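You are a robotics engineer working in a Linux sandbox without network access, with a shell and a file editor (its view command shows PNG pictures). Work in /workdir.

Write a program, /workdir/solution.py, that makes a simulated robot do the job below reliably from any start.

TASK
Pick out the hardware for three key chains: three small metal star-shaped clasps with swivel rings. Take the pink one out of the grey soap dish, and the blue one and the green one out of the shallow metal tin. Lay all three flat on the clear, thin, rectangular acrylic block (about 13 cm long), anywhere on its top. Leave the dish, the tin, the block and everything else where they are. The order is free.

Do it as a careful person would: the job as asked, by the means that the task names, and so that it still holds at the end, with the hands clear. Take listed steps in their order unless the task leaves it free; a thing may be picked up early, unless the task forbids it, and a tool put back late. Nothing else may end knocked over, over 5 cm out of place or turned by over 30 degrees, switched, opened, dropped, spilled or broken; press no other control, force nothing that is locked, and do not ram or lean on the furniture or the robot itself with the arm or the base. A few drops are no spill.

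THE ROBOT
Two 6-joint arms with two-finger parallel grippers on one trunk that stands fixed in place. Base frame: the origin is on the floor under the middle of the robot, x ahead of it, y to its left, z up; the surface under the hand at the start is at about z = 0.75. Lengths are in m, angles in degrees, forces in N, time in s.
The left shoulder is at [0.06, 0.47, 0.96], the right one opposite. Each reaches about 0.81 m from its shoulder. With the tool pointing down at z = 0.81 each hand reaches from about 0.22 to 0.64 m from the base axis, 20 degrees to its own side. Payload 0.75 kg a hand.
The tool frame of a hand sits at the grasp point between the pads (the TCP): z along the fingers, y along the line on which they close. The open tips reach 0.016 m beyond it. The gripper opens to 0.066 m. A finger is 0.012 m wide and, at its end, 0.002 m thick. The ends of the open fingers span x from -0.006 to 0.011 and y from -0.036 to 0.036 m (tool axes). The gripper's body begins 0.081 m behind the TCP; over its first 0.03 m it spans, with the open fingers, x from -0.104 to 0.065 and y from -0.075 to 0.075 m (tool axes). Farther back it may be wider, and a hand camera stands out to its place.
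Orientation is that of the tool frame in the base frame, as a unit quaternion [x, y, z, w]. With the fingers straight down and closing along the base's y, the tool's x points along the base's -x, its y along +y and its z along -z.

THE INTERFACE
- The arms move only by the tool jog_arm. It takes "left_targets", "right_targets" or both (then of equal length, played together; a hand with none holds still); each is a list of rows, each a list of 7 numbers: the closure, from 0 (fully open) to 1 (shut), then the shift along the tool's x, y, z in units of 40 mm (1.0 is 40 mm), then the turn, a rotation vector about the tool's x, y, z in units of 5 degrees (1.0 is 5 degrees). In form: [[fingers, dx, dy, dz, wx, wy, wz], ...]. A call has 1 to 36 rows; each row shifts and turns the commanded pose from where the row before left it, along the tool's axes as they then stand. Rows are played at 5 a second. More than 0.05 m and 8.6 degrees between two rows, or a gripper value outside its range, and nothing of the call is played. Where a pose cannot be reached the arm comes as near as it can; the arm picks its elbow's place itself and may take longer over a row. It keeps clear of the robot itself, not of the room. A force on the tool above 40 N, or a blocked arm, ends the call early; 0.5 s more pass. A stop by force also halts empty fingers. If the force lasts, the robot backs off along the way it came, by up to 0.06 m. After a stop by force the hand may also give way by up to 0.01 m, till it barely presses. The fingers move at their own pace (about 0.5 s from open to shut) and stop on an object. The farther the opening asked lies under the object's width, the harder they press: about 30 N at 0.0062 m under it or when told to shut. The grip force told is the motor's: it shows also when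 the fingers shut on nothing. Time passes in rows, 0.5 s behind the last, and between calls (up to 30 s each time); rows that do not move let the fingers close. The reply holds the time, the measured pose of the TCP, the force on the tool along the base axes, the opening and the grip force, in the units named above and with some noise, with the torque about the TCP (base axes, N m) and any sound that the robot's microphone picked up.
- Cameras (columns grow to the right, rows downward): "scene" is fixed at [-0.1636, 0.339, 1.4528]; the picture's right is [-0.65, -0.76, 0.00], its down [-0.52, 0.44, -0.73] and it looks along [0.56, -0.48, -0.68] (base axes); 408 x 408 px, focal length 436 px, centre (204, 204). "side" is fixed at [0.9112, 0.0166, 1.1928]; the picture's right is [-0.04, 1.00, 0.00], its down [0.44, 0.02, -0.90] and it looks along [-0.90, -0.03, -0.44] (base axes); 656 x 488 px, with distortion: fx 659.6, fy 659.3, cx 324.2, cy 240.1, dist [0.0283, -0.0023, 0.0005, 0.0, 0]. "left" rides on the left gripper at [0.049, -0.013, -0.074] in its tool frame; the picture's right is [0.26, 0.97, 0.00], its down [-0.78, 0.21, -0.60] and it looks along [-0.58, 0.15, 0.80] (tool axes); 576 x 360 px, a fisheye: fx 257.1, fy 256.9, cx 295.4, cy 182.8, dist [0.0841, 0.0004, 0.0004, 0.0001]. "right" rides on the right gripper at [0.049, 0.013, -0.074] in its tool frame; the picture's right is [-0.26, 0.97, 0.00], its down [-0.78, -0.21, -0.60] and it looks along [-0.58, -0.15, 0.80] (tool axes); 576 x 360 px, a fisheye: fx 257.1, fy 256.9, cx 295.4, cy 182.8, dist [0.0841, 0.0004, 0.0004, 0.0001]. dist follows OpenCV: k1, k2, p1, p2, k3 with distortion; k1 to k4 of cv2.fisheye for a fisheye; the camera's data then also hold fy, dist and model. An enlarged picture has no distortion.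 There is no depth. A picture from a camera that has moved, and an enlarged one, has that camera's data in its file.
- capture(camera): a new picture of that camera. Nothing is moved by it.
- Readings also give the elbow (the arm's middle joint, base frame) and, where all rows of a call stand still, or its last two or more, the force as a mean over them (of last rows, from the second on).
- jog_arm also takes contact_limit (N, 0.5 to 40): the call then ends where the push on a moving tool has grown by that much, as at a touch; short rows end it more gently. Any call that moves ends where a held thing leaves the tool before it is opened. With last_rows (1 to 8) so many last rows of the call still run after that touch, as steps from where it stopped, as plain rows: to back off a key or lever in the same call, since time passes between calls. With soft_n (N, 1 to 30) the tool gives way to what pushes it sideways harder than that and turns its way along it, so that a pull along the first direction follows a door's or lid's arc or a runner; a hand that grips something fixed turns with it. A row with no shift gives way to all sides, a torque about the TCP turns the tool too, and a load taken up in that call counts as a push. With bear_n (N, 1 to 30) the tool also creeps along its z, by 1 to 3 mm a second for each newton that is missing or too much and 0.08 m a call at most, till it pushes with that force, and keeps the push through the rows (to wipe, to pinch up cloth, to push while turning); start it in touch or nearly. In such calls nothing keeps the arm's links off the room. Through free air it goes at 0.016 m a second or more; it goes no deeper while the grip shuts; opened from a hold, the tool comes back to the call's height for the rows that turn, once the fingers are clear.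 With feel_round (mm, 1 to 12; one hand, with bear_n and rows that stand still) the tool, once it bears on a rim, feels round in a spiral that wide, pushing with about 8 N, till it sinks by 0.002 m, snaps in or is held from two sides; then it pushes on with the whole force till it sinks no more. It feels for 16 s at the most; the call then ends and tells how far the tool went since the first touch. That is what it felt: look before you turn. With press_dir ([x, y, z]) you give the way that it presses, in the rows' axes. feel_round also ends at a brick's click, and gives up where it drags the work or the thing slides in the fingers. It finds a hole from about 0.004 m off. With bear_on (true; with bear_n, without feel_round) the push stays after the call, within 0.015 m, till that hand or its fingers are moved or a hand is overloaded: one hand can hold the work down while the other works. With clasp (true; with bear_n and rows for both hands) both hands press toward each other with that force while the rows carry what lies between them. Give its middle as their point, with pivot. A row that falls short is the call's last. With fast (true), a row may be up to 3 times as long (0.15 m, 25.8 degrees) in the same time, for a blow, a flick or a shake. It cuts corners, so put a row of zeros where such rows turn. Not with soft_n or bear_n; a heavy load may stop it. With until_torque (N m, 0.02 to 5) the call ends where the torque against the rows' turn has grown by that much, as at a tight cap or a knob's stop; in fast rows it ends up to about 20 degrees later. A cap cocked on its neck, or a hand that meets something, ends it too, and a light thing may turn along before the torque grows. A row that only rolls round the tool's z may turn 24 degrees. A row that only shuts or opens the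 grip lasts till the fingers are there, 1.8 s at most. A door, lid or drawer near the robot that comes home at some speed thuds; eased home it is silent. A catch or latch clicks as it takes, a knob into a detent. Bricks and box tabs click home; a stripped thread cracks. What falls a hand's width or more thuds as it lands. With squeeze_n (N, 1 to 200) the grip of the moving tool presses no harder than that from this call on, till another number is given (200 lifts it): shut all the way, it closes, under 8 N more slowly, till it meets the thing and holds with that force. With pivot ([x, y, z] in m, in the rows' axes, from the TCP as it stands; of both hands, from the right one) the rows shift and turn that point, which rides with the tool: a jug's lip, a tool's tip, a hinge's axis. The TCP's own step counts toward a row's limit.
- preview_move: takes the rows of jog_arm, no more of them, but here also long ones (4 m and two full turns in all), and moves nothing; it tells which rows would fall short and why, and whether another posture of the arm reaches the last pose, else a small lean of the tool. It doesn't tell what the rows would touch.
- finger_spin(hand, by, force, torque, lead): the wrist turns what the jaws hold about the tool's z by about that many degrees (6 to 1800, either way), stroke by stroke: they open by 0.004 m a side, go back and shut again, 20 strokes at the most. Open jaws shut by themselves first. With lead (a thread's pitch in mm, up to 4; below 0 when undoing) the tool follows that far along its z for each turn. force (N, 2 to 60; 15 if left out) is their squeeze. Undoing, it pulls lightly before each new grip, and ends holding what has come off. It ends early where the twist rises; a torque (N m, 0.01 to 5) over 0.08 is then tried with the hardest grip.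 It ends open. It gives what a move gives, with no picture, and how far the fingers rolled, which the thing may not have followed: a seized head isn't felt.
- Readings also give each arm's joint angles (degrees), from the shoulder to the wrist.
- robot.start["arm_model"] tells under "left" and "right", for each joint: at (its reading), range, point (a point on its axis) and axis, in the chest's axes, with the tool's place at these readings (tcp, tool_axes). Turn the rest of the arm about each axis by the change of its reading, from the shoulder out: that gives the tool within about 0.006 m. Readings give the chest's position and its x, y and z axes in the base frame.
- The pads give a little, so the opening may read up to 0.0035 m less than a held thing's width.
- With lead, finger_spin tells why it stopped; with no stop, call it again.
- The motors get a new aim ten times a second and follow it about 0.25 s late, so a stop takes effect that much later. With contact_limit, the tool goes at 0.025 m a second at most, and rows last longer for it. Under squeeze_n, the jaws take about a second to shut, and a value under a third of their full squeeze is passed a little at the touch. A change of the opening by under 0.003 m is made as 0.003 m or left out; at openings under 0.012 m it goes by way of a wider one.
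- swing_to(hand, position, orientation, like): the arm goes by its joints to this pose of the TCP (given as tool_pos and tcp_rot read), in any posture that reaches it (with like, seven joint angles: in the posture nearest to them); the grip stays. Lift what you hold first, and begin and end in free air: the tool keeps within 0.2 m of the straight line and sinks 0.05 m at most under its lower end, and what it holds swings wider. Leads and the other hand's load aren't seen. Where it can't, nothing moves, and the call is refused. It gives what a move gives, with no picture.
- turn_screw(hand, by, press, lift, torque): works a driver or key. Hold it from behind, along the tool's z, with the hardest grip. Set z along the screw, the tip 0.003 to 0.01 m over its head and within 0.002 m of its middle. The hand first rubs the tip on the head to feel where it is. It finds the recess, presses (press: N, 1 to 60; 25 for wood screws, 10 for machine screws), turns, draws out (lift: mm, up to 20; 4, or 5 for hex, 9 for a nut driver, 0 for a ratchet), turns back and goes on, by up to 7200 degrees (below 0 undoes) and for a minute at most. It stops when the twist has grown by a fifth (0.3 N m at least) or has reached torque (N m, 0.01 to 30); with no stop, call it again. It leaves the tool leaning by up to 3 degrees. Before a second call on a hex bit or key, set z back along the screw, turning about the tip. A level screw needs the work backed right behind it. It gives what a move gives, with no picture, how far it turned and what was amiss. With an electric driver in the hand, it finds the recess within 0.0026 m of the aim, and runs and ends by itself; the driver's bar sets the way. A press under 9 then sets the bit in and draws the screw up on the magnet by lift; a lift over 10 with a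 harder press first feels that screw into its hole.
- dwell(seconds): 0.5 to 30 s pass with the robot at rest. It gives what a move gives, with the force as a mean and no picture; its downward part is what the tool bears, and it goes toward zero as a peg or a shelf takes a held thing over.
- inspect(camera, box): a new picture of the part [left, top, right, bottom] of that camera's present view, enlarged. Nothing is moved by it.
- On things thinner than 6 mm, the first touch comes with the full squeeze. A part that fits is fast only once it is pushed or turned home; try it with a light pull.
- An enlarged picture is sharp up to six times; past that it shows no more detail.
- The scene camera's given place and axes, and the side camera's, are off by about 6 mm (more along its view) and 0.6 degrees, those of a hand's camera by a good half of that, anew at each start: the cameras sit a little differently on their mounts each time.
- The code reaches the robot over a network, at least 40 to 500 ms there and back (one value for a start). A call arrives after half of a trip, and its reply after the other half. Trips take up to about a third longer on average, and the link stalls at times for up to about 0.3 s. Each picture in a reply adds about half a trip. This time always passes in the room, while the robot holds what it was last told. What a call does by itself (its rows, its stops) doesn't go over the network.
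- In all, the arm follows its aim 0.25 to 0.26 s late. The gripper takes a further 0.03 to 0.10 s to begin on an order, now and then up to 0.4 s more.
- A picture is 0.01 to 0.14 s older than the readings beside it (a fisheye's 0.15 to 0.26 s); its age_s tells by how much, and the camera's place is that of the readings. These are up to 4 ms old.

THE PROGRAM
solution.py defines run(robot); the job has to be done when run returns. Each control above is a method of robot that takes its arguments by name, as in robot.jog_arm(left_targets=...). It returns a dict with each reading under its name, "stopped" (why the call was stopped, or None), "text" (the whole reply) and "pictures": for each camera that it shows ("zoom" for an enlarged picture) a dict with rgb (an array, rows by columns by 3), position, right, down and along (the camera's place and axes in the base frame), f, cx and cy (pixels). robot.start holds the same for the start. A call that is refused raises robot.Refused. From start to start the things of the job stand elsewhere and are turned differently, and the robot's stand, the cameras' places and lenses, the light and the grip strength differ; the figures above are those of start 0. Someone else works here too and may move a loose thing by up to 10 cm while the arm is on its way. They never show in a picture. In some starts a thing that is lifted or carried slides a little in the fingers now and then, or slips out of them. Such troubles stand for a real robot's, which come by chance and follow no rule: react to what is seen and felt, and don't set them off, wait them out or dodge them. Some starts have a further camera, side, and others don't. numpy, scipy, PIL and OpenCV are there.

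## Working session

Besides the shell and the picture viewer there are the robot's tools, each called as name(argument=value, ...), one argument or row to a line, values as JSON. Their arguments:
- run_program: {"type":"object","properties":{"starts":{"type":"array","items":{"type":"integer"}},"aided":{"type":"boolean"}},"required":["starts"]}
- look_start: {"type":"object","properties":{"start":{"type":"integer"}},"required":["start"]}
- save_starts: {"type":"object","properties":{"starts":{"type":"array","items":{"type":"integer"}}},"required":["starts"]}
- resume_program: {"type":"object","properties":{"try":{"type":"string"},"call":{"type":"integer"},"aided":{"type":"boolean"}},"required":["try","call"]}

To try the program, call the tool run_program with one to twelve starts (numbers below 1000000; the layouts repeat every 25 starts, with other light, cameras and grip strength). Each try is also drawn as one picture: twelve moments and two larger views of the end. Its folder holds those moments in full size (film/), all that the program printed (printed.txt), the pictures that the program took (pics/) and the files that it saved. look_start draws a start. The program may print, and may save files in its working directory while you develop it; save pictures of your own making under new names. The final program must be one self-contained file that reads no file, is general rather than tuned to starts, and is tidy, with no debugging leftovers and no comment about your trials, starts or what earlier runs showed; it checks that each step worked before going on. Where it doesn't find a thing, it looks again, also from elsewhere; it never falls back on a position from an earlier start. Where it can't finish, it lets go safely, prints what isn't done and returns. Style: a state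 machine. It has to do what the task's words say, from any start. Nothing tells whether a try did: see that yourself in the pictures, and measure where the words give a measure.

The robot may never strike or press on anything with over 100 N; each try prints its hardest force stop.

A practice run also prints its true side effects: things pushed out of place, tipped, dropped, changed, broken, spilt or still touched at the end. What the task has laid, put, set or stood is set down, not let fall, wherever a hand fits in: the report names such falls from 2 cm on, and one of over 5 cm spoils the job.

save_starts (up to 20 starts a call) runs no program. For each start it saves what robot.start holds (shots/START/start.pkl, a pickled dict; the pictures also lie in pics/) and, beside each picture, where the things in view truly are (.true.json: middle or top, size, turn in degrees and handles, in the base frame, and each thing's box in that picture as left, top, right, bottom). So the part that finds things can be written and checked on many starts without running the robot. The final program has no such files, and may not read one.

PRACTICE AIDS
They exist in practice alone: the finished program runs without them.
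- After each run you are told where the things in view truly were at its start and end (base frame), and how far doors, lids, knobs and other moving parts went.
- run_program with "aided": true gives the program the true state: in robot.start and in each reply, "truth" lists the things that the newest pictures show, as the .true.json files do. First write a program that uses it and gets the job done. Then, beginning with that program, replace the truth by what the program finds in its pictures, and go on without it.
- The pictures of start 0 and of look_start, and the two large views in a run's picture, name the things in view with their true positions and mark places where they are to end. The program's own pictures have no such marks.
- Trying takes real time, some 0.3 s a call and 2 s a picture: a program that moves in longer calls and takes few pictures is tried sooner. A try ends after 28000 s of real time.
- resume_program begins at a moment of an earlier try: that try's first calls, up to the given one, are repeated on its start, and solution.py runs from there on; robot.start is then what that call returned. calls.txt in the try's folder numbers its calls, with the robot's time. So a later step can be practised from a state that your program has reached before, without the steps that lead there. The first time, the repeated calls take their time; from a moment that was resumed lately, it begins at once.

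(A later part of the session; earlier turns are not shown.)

View /workdir/dev/m_scene.png

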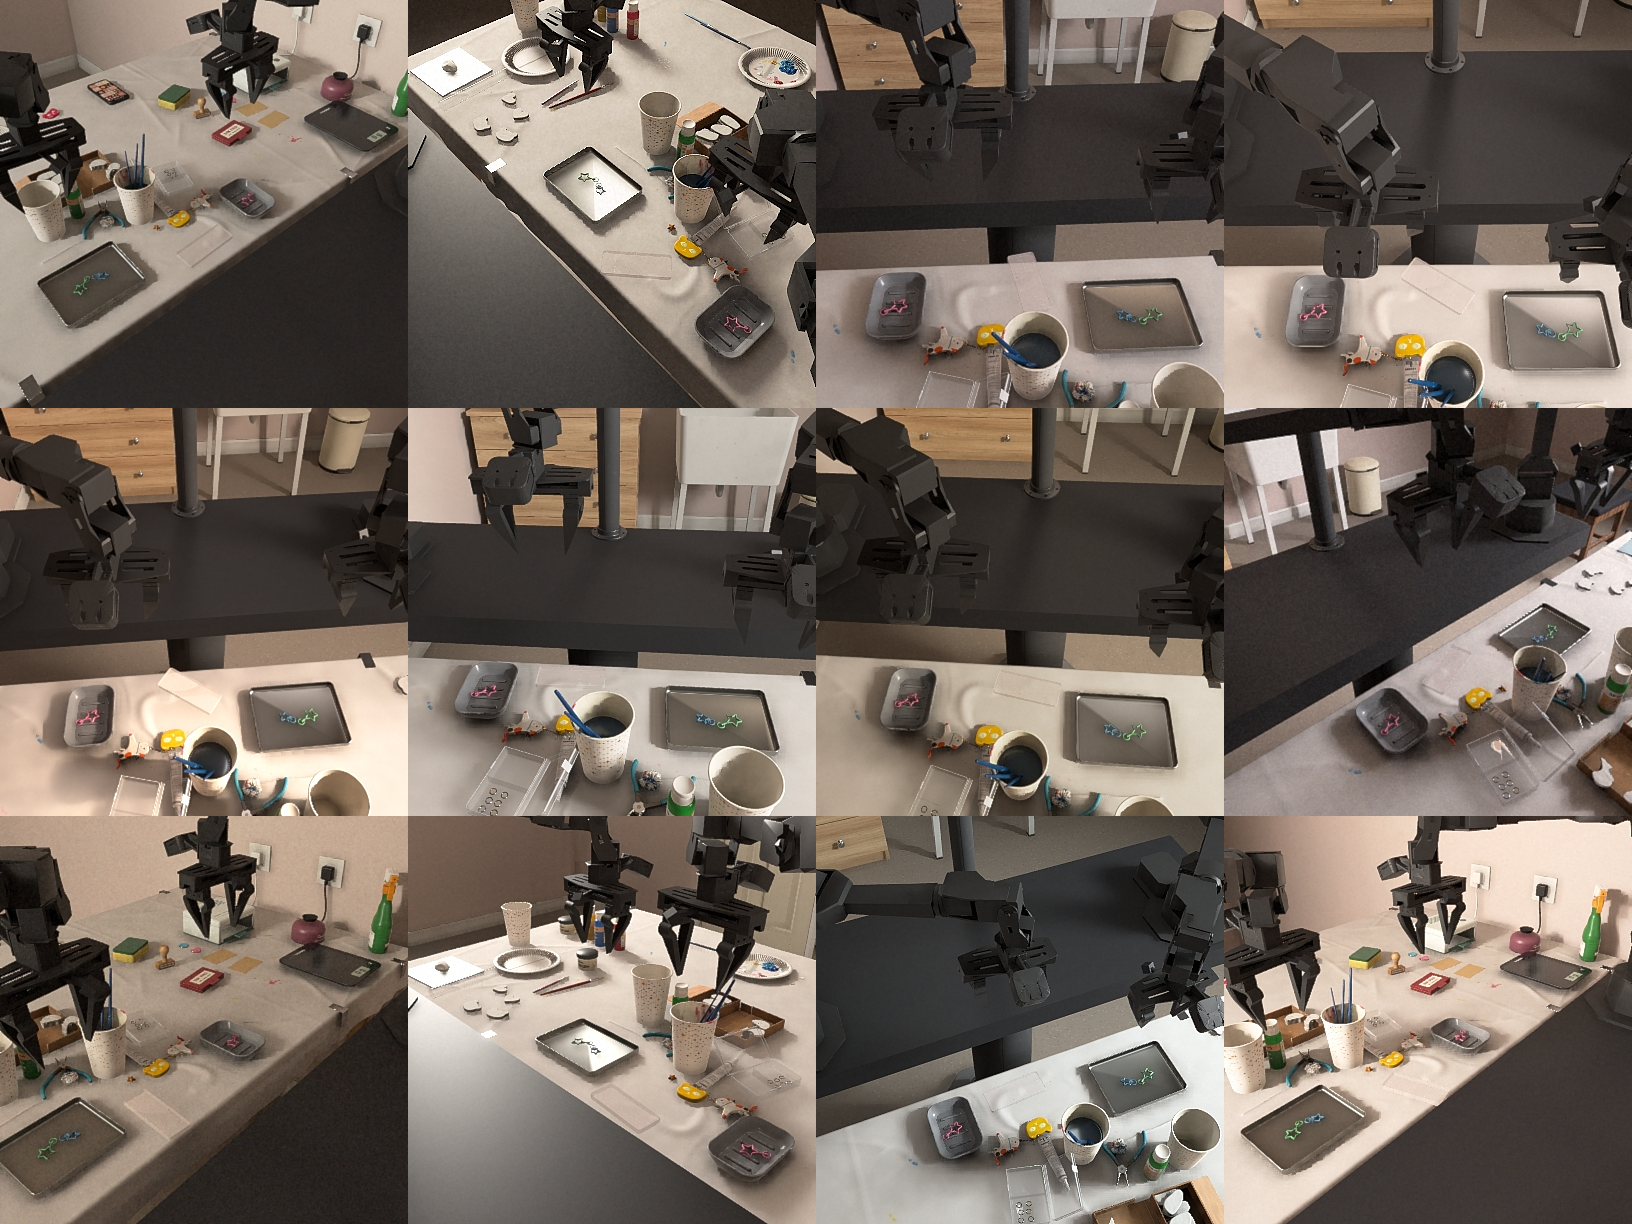

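```bash
cd /workdir; python3 - <<'E'
from PIL import Image
import os
for cam in ('right','left'):
    W=Image.new('RGB',(576*3,360*4))
    for s in range(12):
        W.paste(Image.open(f'/workdir/shots/{s}/pics/000_{cam}.png'),(576*(s%3),360*(s//3)))
    W.save(f'/workdir/dev/m_{cam}.png')
E
```

```text
(no output)
```

View /workdir/dev/m_right.png

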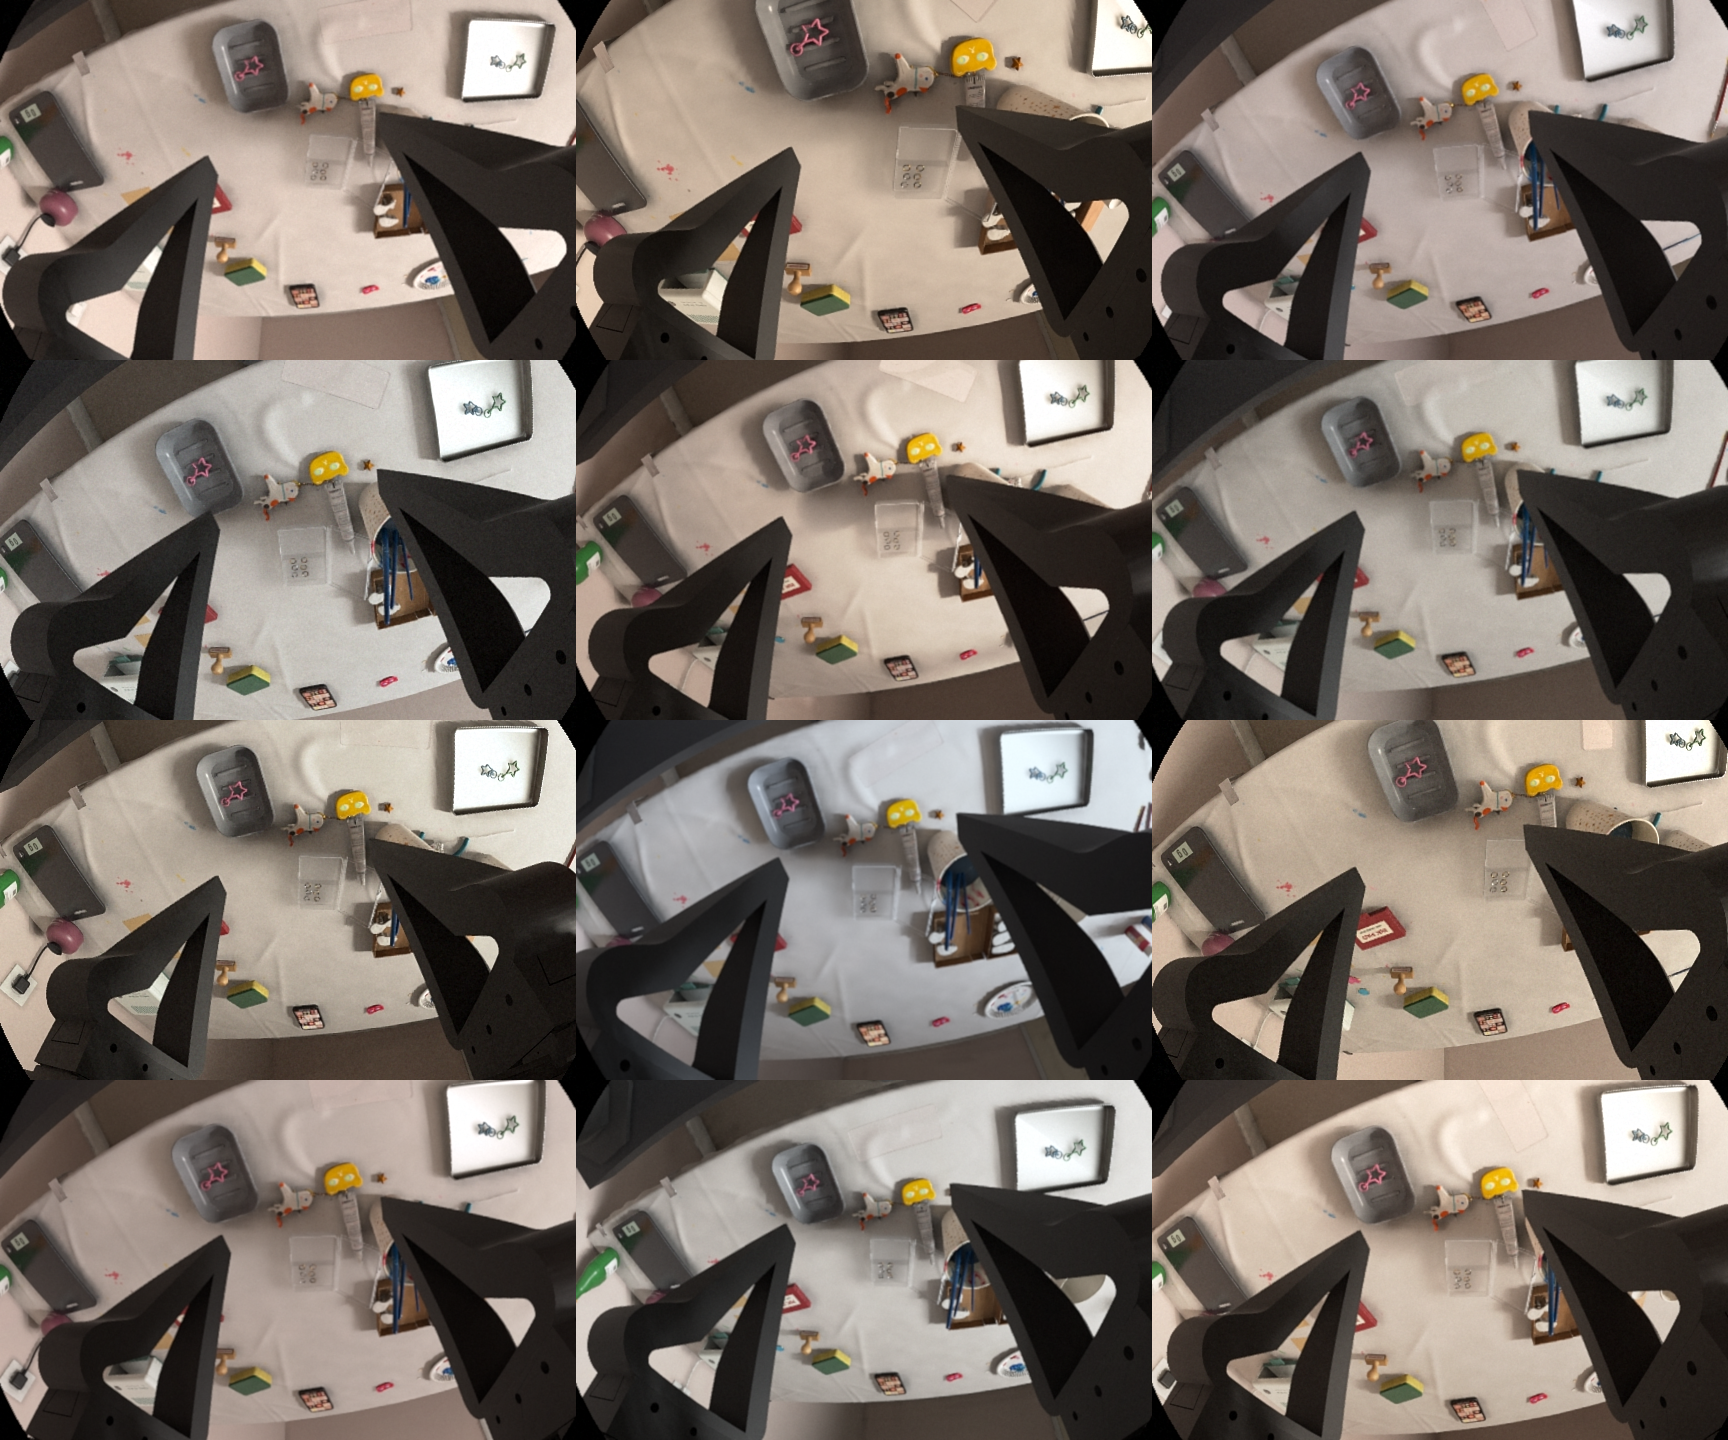

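```bash
cd /workdir; cat > solution.py <<'E'
import numpy as np, pickle, time
from scipy.spatial.transform import Rotation as Rot
LOG=[]
def rec(tag,r):
    LOG.append((tag,r)); print('---',tag, r['clock'], list(r['pictures']) if r.get('pictures') else None); return r
def run(robot):
    st=robot.start
    print([k for k in st])
    print([m for m in dir(robot) if not m.startswith('_')])
    T=st['truth']
    print(type(T), str(T)[:600])
    cmd={h:[np.array(st[h+'_tool_pos']),Rot.from_quat(st[h+'_tcp_rot'])] for h in ('left','right')}
    DOWN=Rot.from_quat([0,1,0,0])
    def move(h,p,R,g,step=0.03,hold=1,**kw):
        p0,R0=cmd[h]; p=np.array(p,float)
        rv=(R0.inv()*R).as_rotvec()
        n=int(max(1,np.ceil(np.linalg.norm(p-p0)/step),np.ceil(np.degrees(np.linalg.norm(rv))/8)))
        rows=[];Rc=R0
        for i in range(n):
            rows.append([g,*(Rc.inv().apply((p-p0)/n)/0.04),*(np.degrees(rv)/n/5)])
            Rc=Rc*Rot.from_rotvec(rv/n)
        rows+= [[g,0,0,0,0,0,0]]*hold
        r=robot.jog_arm(**{h+'_targets':[[float(v) for v in x] for x in rows]},**kw)
        cmd[h]=[p,R]
        e=np.array(r[h+'_tool_pos'])-p
        print('move',h,np.round(p,4),'err mm',np.round(e*1000,1),'rot',np.round(np.degrees((Rot.from_quat(r[h+'_tcp_rot'])*R.inv()).as_rotvec()),2),r[h+'_wrist_force'],r[h+'_width'],r['stopped'])
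        return rec('move_'+h,r)
    r=move('right',[0.27,-0.06,0.95],DOWN,0)
    print(r['text'])
    r=rec('cap',robot.capture(camera='right')); print(r['text'])
    r=rec('insp',robot.inspect(camera='right',box=[190,0,400,160])); print(r['text']); print({k:v for k,v in r['pictures']['zoom'].items() if k!='rgb'}, r['pictures']['zoom']['rgb'].shape)
    move('right',[0.27,-0.06,0.87],DOWN,0)
    rec('cap',robot.capture(camera='right'))
    move('right',[0.30,-0.22,0.87],DOWN,0)
    rec('cap',robot.capture(camera='right'))
    move('right',[0.338,-0.22,0.87],DOWN,0.3)
    rec('cap',robot.capture(camera='right'))
    move('right',[0.338,-0.22,0.81],DOWN,0.3)
    rec('cap',robot.capture(camera='right'))
    rec('insp',robot.inspect(camera='right',box=[220,20,380,180]))
    move('left',[0.33,0.17,0.90],DOWN,0)
    rec('cap',robot.capture(camera='left'))
    move('left',[0.37,0.17,0.86],DOWN,0.3)
    rec('cap',robot.capture(camera='left'))
    move('left',[0.37,0.17,0.81],DOWN,0.3)
    rec('cap',robot.capture(camera='left'))
    rec('insp',robot.inspect(camera='left',box=[200,20,400,180]))
    move('left',[0.37,0.17,0.81],DOWN,1,hold=3)
    rec('cap',robot.capture(camera='left'))
    rec('insp',robot.inspect(camera='left',box=[240,80,340,180]))
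    rec('cap',robot.capture(camera='scene'))
    rec('insp',robot.inspect(camera='scene',box=[150,190,260,300]))
    pickle.dump(LOG,open('log.pkl','wb'))
E
```

```text
(no output)
```

run_program(
  starts=[0],
  aided=true,
)

```text
start 0: the program crashed; ended at 2 s after 2 calls; force stops 0; side effects: none; picture: runs/002_start0/film.png
truly, at the start (base frame, m): star key clasp middle [0.338, -0.219, 0.761], turned -95.0 degrees; acrylic block top [0.301, -0.06, 0.759], turned -87.0 degrees; star key clasp middle [0.371, 0.146, 0.756], turned -90.0 degrees; star key clasp middle [0.37, 0.196, 0.756], turned -90.0 degrees; green clasp gate middle [0.363, 0.187, 0.756], turned to -0.0 degrees (shut 0.0, open 28.0); green swivel ring middle [0.383, 0.173, 0.756], turned to 0.0 degrees (shut 0.0, open 360.0); blue swivel ring middle [0.377, 0.158, 0.756], turned to -0.0 degrees (shut 0.0, open 360.0); small baking tin middle [0.37, 0.17, 0.757], turned -90.0 degrees; blue clasp gate middle [0.365, 0.151, 0.756], turned to -0.0 degrees (shut 0.0, open 28.0); bottle cap middle [0.562, 0.096, 0.841], turned -43.0 degrees; paper cup middle [0.552, 0.168, 0.806], turned -90.0 degrees; thick paintbrush middle [0.481, -0.033, 0.845], turned 124.0 degrees; soap dish middle [0.34, -0.22, 0.762], turned 0.0 degrees; pink swivel ring middle [0.348, -0.242, 0.761], turned to 2.8 degrees (shut 0.0, open 360.0); thin paintbrush middle [0.485, -0.007, 0.826], turned 154.0 degrees; medium paintbrush middle [0.487, -0.018, 0.832], turned 127.0 degrees
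truly, at the end (base frame, m): star key clasp middle [0.338, -0.219, 0.761], turned -95.0 degrees; acrylic block top [0.301, -0.06, 0.759], turned -87.0 degrees; star key clasp middle [0.371, 0.146, 0.756], turned -90.0 degrees; star key clasp middle [0.37, 0.196, 0.756], turned -90.0 degrees; acrylic block middle [0.301, -0.06, 0.754], turned -87.0 degrees; bear key charm middle [0.396, -0.067, 0.754], turned -90.0 degrees; thick paintbrush middle [0.481, -0.033, 0.845], turned 124.0 degrees; clay star bead middle [0.412, -0.013, 0.754], turned -90.0 degrees; yellow swivel ring middle [0.405, -0.117, 0.752], turned to -0.0 degrees (shut -100.0, open 100.0); green clasp gate middle [0.363, 0.187, 0.756], turned to -0.0 degrees (shut 0.0, open 28.0); medium paintbrush middle [0.487, -0.018, 0.832], turned 127.0 degrees; green swivel ring middle [0.383, 0.173, 0.756], turned to 0.0 degrees (shut 0.0, open 360.0); clay cat charm middle [0.41, -0.14, 0.757], turned -90.0 degrees; paper rinse cup middle [0.469, -0.009, 0.806], turned -90.0 degrees; blue swivel ring middle [0.377, 0.158, 0.756], turned to -0.0 degrees (shut 0.0, open 360.0); thin paintbrush middle [0.485, -0.007, 0.826], turned 154.0 degrees
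truly, parts that move: green clasp gate turns from 0 (shut) to 28 (open) degrees: -0 at the start, -0 to -0 on the way, -0 at the end; green swivel ring turns from 0 (shut) to 360 (open) degrees: 0 at the start, 0 to 0 on the way, 0 at the end; blue swivel ring turns from 0 (shut) to 360 (open) degrees: -0 at the start, -0 to -0 on the way, -0 at the end; blue clasp gate turns from 0 (shut) to 28 (open) degrees: -0 at the start, -0 to -0 on the way, -0 at the end; pink swivel ring turns from 0 (shut) to 360 (open) degrees: 2.8 at the start, 2.8 to 2.8 on the way, 2.8 at the end; yellow swivel ring turns from -100 (shut) to 100 (open) degrees: -0 at the start, -0 to -0 on the way, -0 at the end
ext', 'clock', 'left_tool_pos', 'left_tcp_rot', 'left_wrist_force', 'left_wrist_torque', 'left_width', 'left_grasp_force', 'left_joint angles', 'left_elbow', 'right_tool_pos', 'right_tcp_rot', 'right_wrist_force', 'right_wrist_torque', 'right_width', 'right_grasp_force', 'right_joint angles', 'right_elbow', 'chest position', 'chest axes', 'truth', 'pictures', 'arm_model']
['Refused', 'start']
<class 'list'> [{'name': 'star key clasp', 'centre': [0.338, -0.219, 0.761], 'size': [0.028, 0.028, 0.003], 'yaw': -95.0, 'tilt': 1, 'foot_top_z': [0.759, 0.763]}, {'name': 'acrylic block', 'top': [0.301, -0.06, 0.759], 'size': [0.116, 0.045], 'yaw': -87.0}, {'name': 'star key clasp', 'centre': [0.371, 0.146, 0.756], 'size': [0.024, 0.022, 0.003], 'yaw': -90.0, 'tilt': 0, 'foot_top_z': [0.754, 0.757]}, {'name': 'star key clasp', 'centre': [0.37, 0.196, 0.756], 'size': [0.028, 0.028, 0.003], 'yaw': -90.0, 'tilt': 0, 'foot_top_z': [0.754, 0.757]}, {'name': 'green clasp gate', 'centre': [0.363, 0.187, 0.756], '
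move right [ 0.27 -0.06  0.95] err mm [-1.4 -1.6  3.4] rot [-0.11 -0.11 -0.23] [-6.3, -11.3, 0.0] 0.0659 None
--- move_right 1.9 None
clock: 1.9
left_tool_pos: [0.3633, 0.2076, 1.008]
left_tcp_rot: [0.001, 1.0, 0.004, -0.004]
left_wrist_force: [-2.6, 1.6, -2.1]
left_wrist_torque: [-0.11, -0.12, 0.03]
left_width: 0.0659
left_grasp_force: 0.1
left_joint angles: [40.9, 9.0, 0.0, 88.5, 0.0, 83.2, 40.8]
left_elbow: [0.1401, 0.401, 1.2472]
right_tool_pos: [0.2686, -0.0616, 0.9534]
right_tcp_rot: [0.002, 1.0, -0.001, 0.001]
right_wrist_force: [-6.3, -11.3, 0.0]
right_wrist_torque: [-0.28, 0.27, 0.0]
right_width: 0.0659
right_grasp_force: 0.1
right_joint angles: [63.0, 21.6, 0.0, 80.8, 0.0, 77.7, 63.1]
right_elbow: [0.1349, -0.3219, 1.2168]
right joints allow a turn about the tool's z of: [110.0, -230.0]
chest position: [0.0001, -0.0, 0.96]
chest axes: [[1.0, 0.0, 0.0], [0.0, 1.0, 0.0], [0.0, 0.0, 1.0]]
Traceback (most recent call last):
  File "solution.py", line 30, in run
    r=rec('cap',robot.capture(camera='right')); print(r['text'])
  File "solution.py", line 5, in rec
    LOG.append((tag,r)); print('---',tag, r['clock'], list(r['pictures']) if r.get('pictures') else None); return r
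                                          ~^^^^^^^^^
KeyError: 'clock'
```

```bash
cd /workdir; sed -i "s/r\['clock'\], list/r.get('clock'), list/" solution.py; sed -i "/print(type(T)/d" solution.py
```

```text
(no output)
```

run_program(
  starts=[0],
  aided=true,
)

```text
start 0: the program ran to its end; ended at 17 s after 24 calls; force stops 0; side effects: none; picture: runs/003_start0/film.png
truly, at the start (base frame, m): star key clasp middle [0.338, -0.219, 0.761], turned -95.0 degrees; acrylic block top [0.301, -0.06, 0.759], turned -87.0 degrees; star key clasp middle [0.371, 0.146, 0.756], turned -90.0 degrees; star key clasp middle [0.37, 0.196, 0.756], turned -90.0 degrees; green clasp gate middle [0.363, 0.187, 0.756], turned to -0.0 degrees (shut 0.0, open 28.0); green swivel ring middle [0.383, 0.173, 0.756], turned to 0.0 degrees (shut 0.0, open 360.0); blue swivel ring middle [0.377, 0.158, 0.756], turned to -0.0 degrees (shut 0.0, open 360.0); small baking tin middle [0.37, 0.17, 0.757], turned -90.0 degrees; blue clasp gate middle [0.365, 0.151, 0.756], turned to -0.0 degrees (shut 0.0, open 28.0); bottle cap middle [0.562, 0.096, 0.841], turned -43.0 degrees; paper cup middle [0.552, 0.168, 0.806], turned -90.0 degrees; thick paintbrush middle [0.481, -0.033, 0.845], turned 124.0 degrees; soap dish middle [0.34, -0.22, 0.762], turned 0.0 degrees; pink swivel ring middle [0.348, -0.242, 0.761], turned to 2.8 degrees (shut 0.0, open 360.0); thin paintbrush middle [0.485, -0.007, 0.826], turned 154.0 degrees; medium paintbrush middle [0.487, -0.018, 0.832], turned 127.0 degrees
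truly, at the end (base frame, m): star key clasp middle [0.338, -0.219, 0.761], turned -95.0 degrees; acrylic block top [0.301, -0.06, 0.759], turned -87.0 degrees; star key clasp middle [0.371, 0.146, 0.756], turned -90.0 degrees; star key clasp middle [0.37, 0.196, 0.756], turned -90.0 degrees; pink clasp gate middle [0.33, -0.226, 0.762], turned to -0.0 degrees (shut 0.0, open 28.0); soap dish middle [0.34, -0.22, 0.762], turned 0.0 degrees; pink swivel ring middle [0.348, -0.242, 0.761], turned to 2.8 degrees (shut 0.0, open 360.0); blue swivel ring middle [0.377, 0.158, 0.756], turned to -0.0 degrees (shut 0.0, open 360.0); green swivel ring middle [0.383, 0.173, 0.756], turned to 0.0 degrees (shut 0.0, open 360.0); blue clasp gate middle [0.365, 0.151, 0.756], turned to -0.0 degrees (shut 0.0, open 28.0); small baking tin middle [0.37, 0.17, 0.757], turned -90.0 degrees; green clasp gate middle [0.363, 0.187, 0.756], turned to -0.0 degrees (shut 0.0, open 28.0); clay cat charm middle [0.41, -0.14, 0.757], turned -90.0 degrees; charm clasp middle [0.407, -0.137, 0.752], turned to 0.0 degrees (shut 0.0, open 360.0); yellow swivel ring middle [0.405, -0.117, 0.752], turned to -0.0 degrees (shut -100.0, open 100.0); crumpled tissue middle [0.493, 0.061, 0.757]
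truly, parts that move: green clasp gate turns from 0 (shut) to 28 (open) degrees: -0 at the start, -0 to -0 on the way, -0 at the end; green swivel ring turns from 0 (shut) to 360 (open) degrees: 0 at the start, 0 to 0 on the way, 0 at the end; blue swivel ring turns from 0 (shut) to 360 (open) degrees: -0 at the start, -0 to -0 on the way, -0 at the end; blue clasp gate turns from 0 (shut) to 28 (open) degrees: -0 at the start, -0 to -0 on the way, -0 at the end; pink swivel ring turns from 0 (shut) to 360 (open) degrees: 2.8 at the start, 2.8 to 2.8 on the way, 2.8 at the end; yellow swivel ring turns from -100 (shut) to 100 (open) degrees: -0 at the start, -0 to -0 on the way, -0 at the end; chain link turns from -100 (shut) to 100 (open) degrees: 1.1 at the start, 1.1 to 1.1 on the way, 1.1 at the end; chain link turns from -100 (shut) to 100 (open) degrees: -0 at the start, -0 to -0 on the way, -0 at the end
.0659 None
--- move_right 1.8 None
clock: 1.8
left_tool_pos: [0.3633, 0.2076, 1.008]
left_tcp_rot: [0.001, 1.0, 0.004, -0.004]
left_wrist_force: [-2.6, 1.6, -2.2]
left_wrist_torque: [-0.11, -0.12, 0.03]
left_width: 0.0659
left_grasp_force: 0.1
left_joint angles: [40.9, 9.0, 0.0, 88.5, 0.0, 83.2, 40.8]
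left_elbow: [0.1401, 0.401, 1.2472]
right_tool_pos: [0.2685, -0.0618, 0.9537]
right_tcp_rot: [0.002, 1.0, -0.001, 0.001]
right_wrist_force: [-6.4, -11.8, 0.0]
right_wrist_torque: [-0.28, 0.27, 0.0]
right_width: 0.0659
right_grasp_force: 0.1
right_joint angles: [63.0, 21.5, 0.0, 80.8, 0.0, 77.7, 63.1]
right_elbow: [0.1349, -0.3229, 1.2168]
right joints allow a turn about the tool's z of: [110.0, -230.0]
chest position: [0.0001, -0.0, 0.96]
chest axes: [[1.0, 0.0, 0.0], [0.0, 1.0, 0.0], [0.0, 0.0, 1.0]]
--- cap None ['right']
taken
--- insp None ['zoom']
2.27 times; it has an f, cx and cy of its own
{'position': array([ 0.2202, -0.0481,  1.0279]), 'right': array([2.585e-01, 9.660e-01, 2.000e-04]), 'down': array([ 0.7742, -0.2072,  0.5982]), 'along': array([ 0.5778, -0.1545, -0.8014]), 'f': 584.3, 'cx': 289.1, 'cy': 564.6, 'age_s': 0.23} (576, 576, 3)
move right [ 0.27 -0.06  0.87] err mm [0.  1.8 6.1] rot [ 0.57 -0.46 -0.11] [1.4, 3.3, 6.3] 0.0659 None
--- move_right 3.7 None
--- cap None ['right']
move right [ 0.3  -0.22  0.87] err mm [-0.5 -0.3 -5.2] rot [-0.69  0.69 -0.11] [11.0, 11.3, -2.7] 0.0659 None
--- move_right 6.0 None
--- cap None ['right']
move right [ 0.338 -0.22   0.87 ] err mm [-1.5 -0.2  2.8] rot [ 0.34 -0.23  0.  ] [-10.4, -9.3, -0.5] 0.0461 None
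--- move_right 7.5 None
--- cap None ['right']
move right [ 0.338 -0.22   0.81 ] err mm [2.3 2.8 5.9] rot [ 0.57 -0.46  0.  ] [2.9, 2.9, 5.9] 0.0461 None
--- move_right 9.0 None
--- cap None ['right']
--- insp None ['zoom']
move left [0.33 0.17 0.9 ] err mm [ 2.  -0.6  7.3] rot [-0.34 -0.34  0.  ] [2.9, -1.8, 6.6] 0.0659 None
--- move_left 11.1 None
--- cap None ['left']
move left [0.37 0.17 0.86] err mm [-2.5  1.4  2.8] rot [ 0.34  0.23 -0.11] [-11.2, 9.7, 1.9] 0.0461 None
--- move_left 12.6 None
--- cap None ['left']
move left [0.37 0.17 0.81] err mm [ 2.5 -3.1  6.5] rot [-0.34 -0.57 -0.11] [2.3, -4.0, 6.3] 0.0461 None
--- move_left 14.0 None
--- cap None ['left']
--- insp None ['zoom']
move left [0.37 0.17 0.81] err mm [ 2.4 -2.4  5.7] rot [-0.34 -0.57  0.  ] [3.5, -3.9, 4.7] 0.0 None
--- move_left 16.1 None
--- cap None ['left']
--- insp None ['zoom']
--- cap None ['scene']
--- insp None ['zoom']
```

```bash
cd /workdir; ls runs/003_start0 runs/003_start0/pics runs/003_start0/film; cat runs/003_start0/calls.txt | cut -c1-200 | head -8; cat > dev/mont.py <<'E'
import sys
from PIL import Image, ImageDraw
def mont(files,out,cols=3,w=576):
    ims=[Image.open(f).convert('RGB') for f in files]
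    ims=[i.resize((w,int(i.height*w/i.width)),Image.LANCZOS) for i in ims]
    rows=[ims[i:i+cols] for i in range(0,len(ims),cols)]
    H=sum(max(i.height for i in r) for r in rows)
    W=Image.new('RGB',(w*cols,H)); y=0;k=0
    for r in rows:
        for j,i in enumerate(r):
            W.paste(i,(j*w,y)); ImageDraw.Draw(W).text((j*w+3,y+3),'/'.join(files[k].split('/')[-3:]),fill=(255,255,0)); k+=1
        y+=max(i.height for i in r)
    W.save(out)
if __name__=='__main__':
    mont(sys.argv[4:],sys.argv[1],int(sys.argv[2]),int(sys.argv[3]))
E
python3 dev/mont.py dev/a.png 3 576 $(ls runs/003_start0/pics/*{right,left}.png | grep -v /000_); python3 dev/mont.py dev/b.png 3 576 runs/003_start0/pics/*zoom*.png
```

```text
runs/003_start0:
calls.txt
film
film.png
log.pkl
pics
printed.txt
solution.py

runs/003_start0/film:
00_0s.png
01_0s.png
02_6s.png
03_6s.png
04_11s.png
05_11s.png
06_16s.png
07_16s.png
08_17s.png
09_17s.png
10_17s.png
11_17s.png

runs/003_start0/pics:
000_left.json
000_left.png
000_right.json
000_right.png
000_scene.json
000_scene.png
000_side.json
000_side.png
002_right.json
002_right.png
003_zoom.json
003_zoom.png
005_right.json
005_right.png
008_right.json
008_right.png
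010_right.json
010_right.png
012_right.json
012_right.png
013_zoom.json
013_zoom.png
016_left.json
016_left.png
018_left.json
018_left.png
020_left.json
020_left.png
021_zoom.json
021_zoom.png
024_left.json
024_left.png
025_zoom.json
025_zoom.png
026_scene.json
026_scene.png
027_zoom.json
027_zoom.png
1 1.8 s jog_arm
2 2.0 s capture
3 2.2 s inspect
4 3.7 s jog_arm
5 3.9 s capture
6 6.0 s jog_arm
7 6.2 s capture
8 7.5 s jog_arm
```

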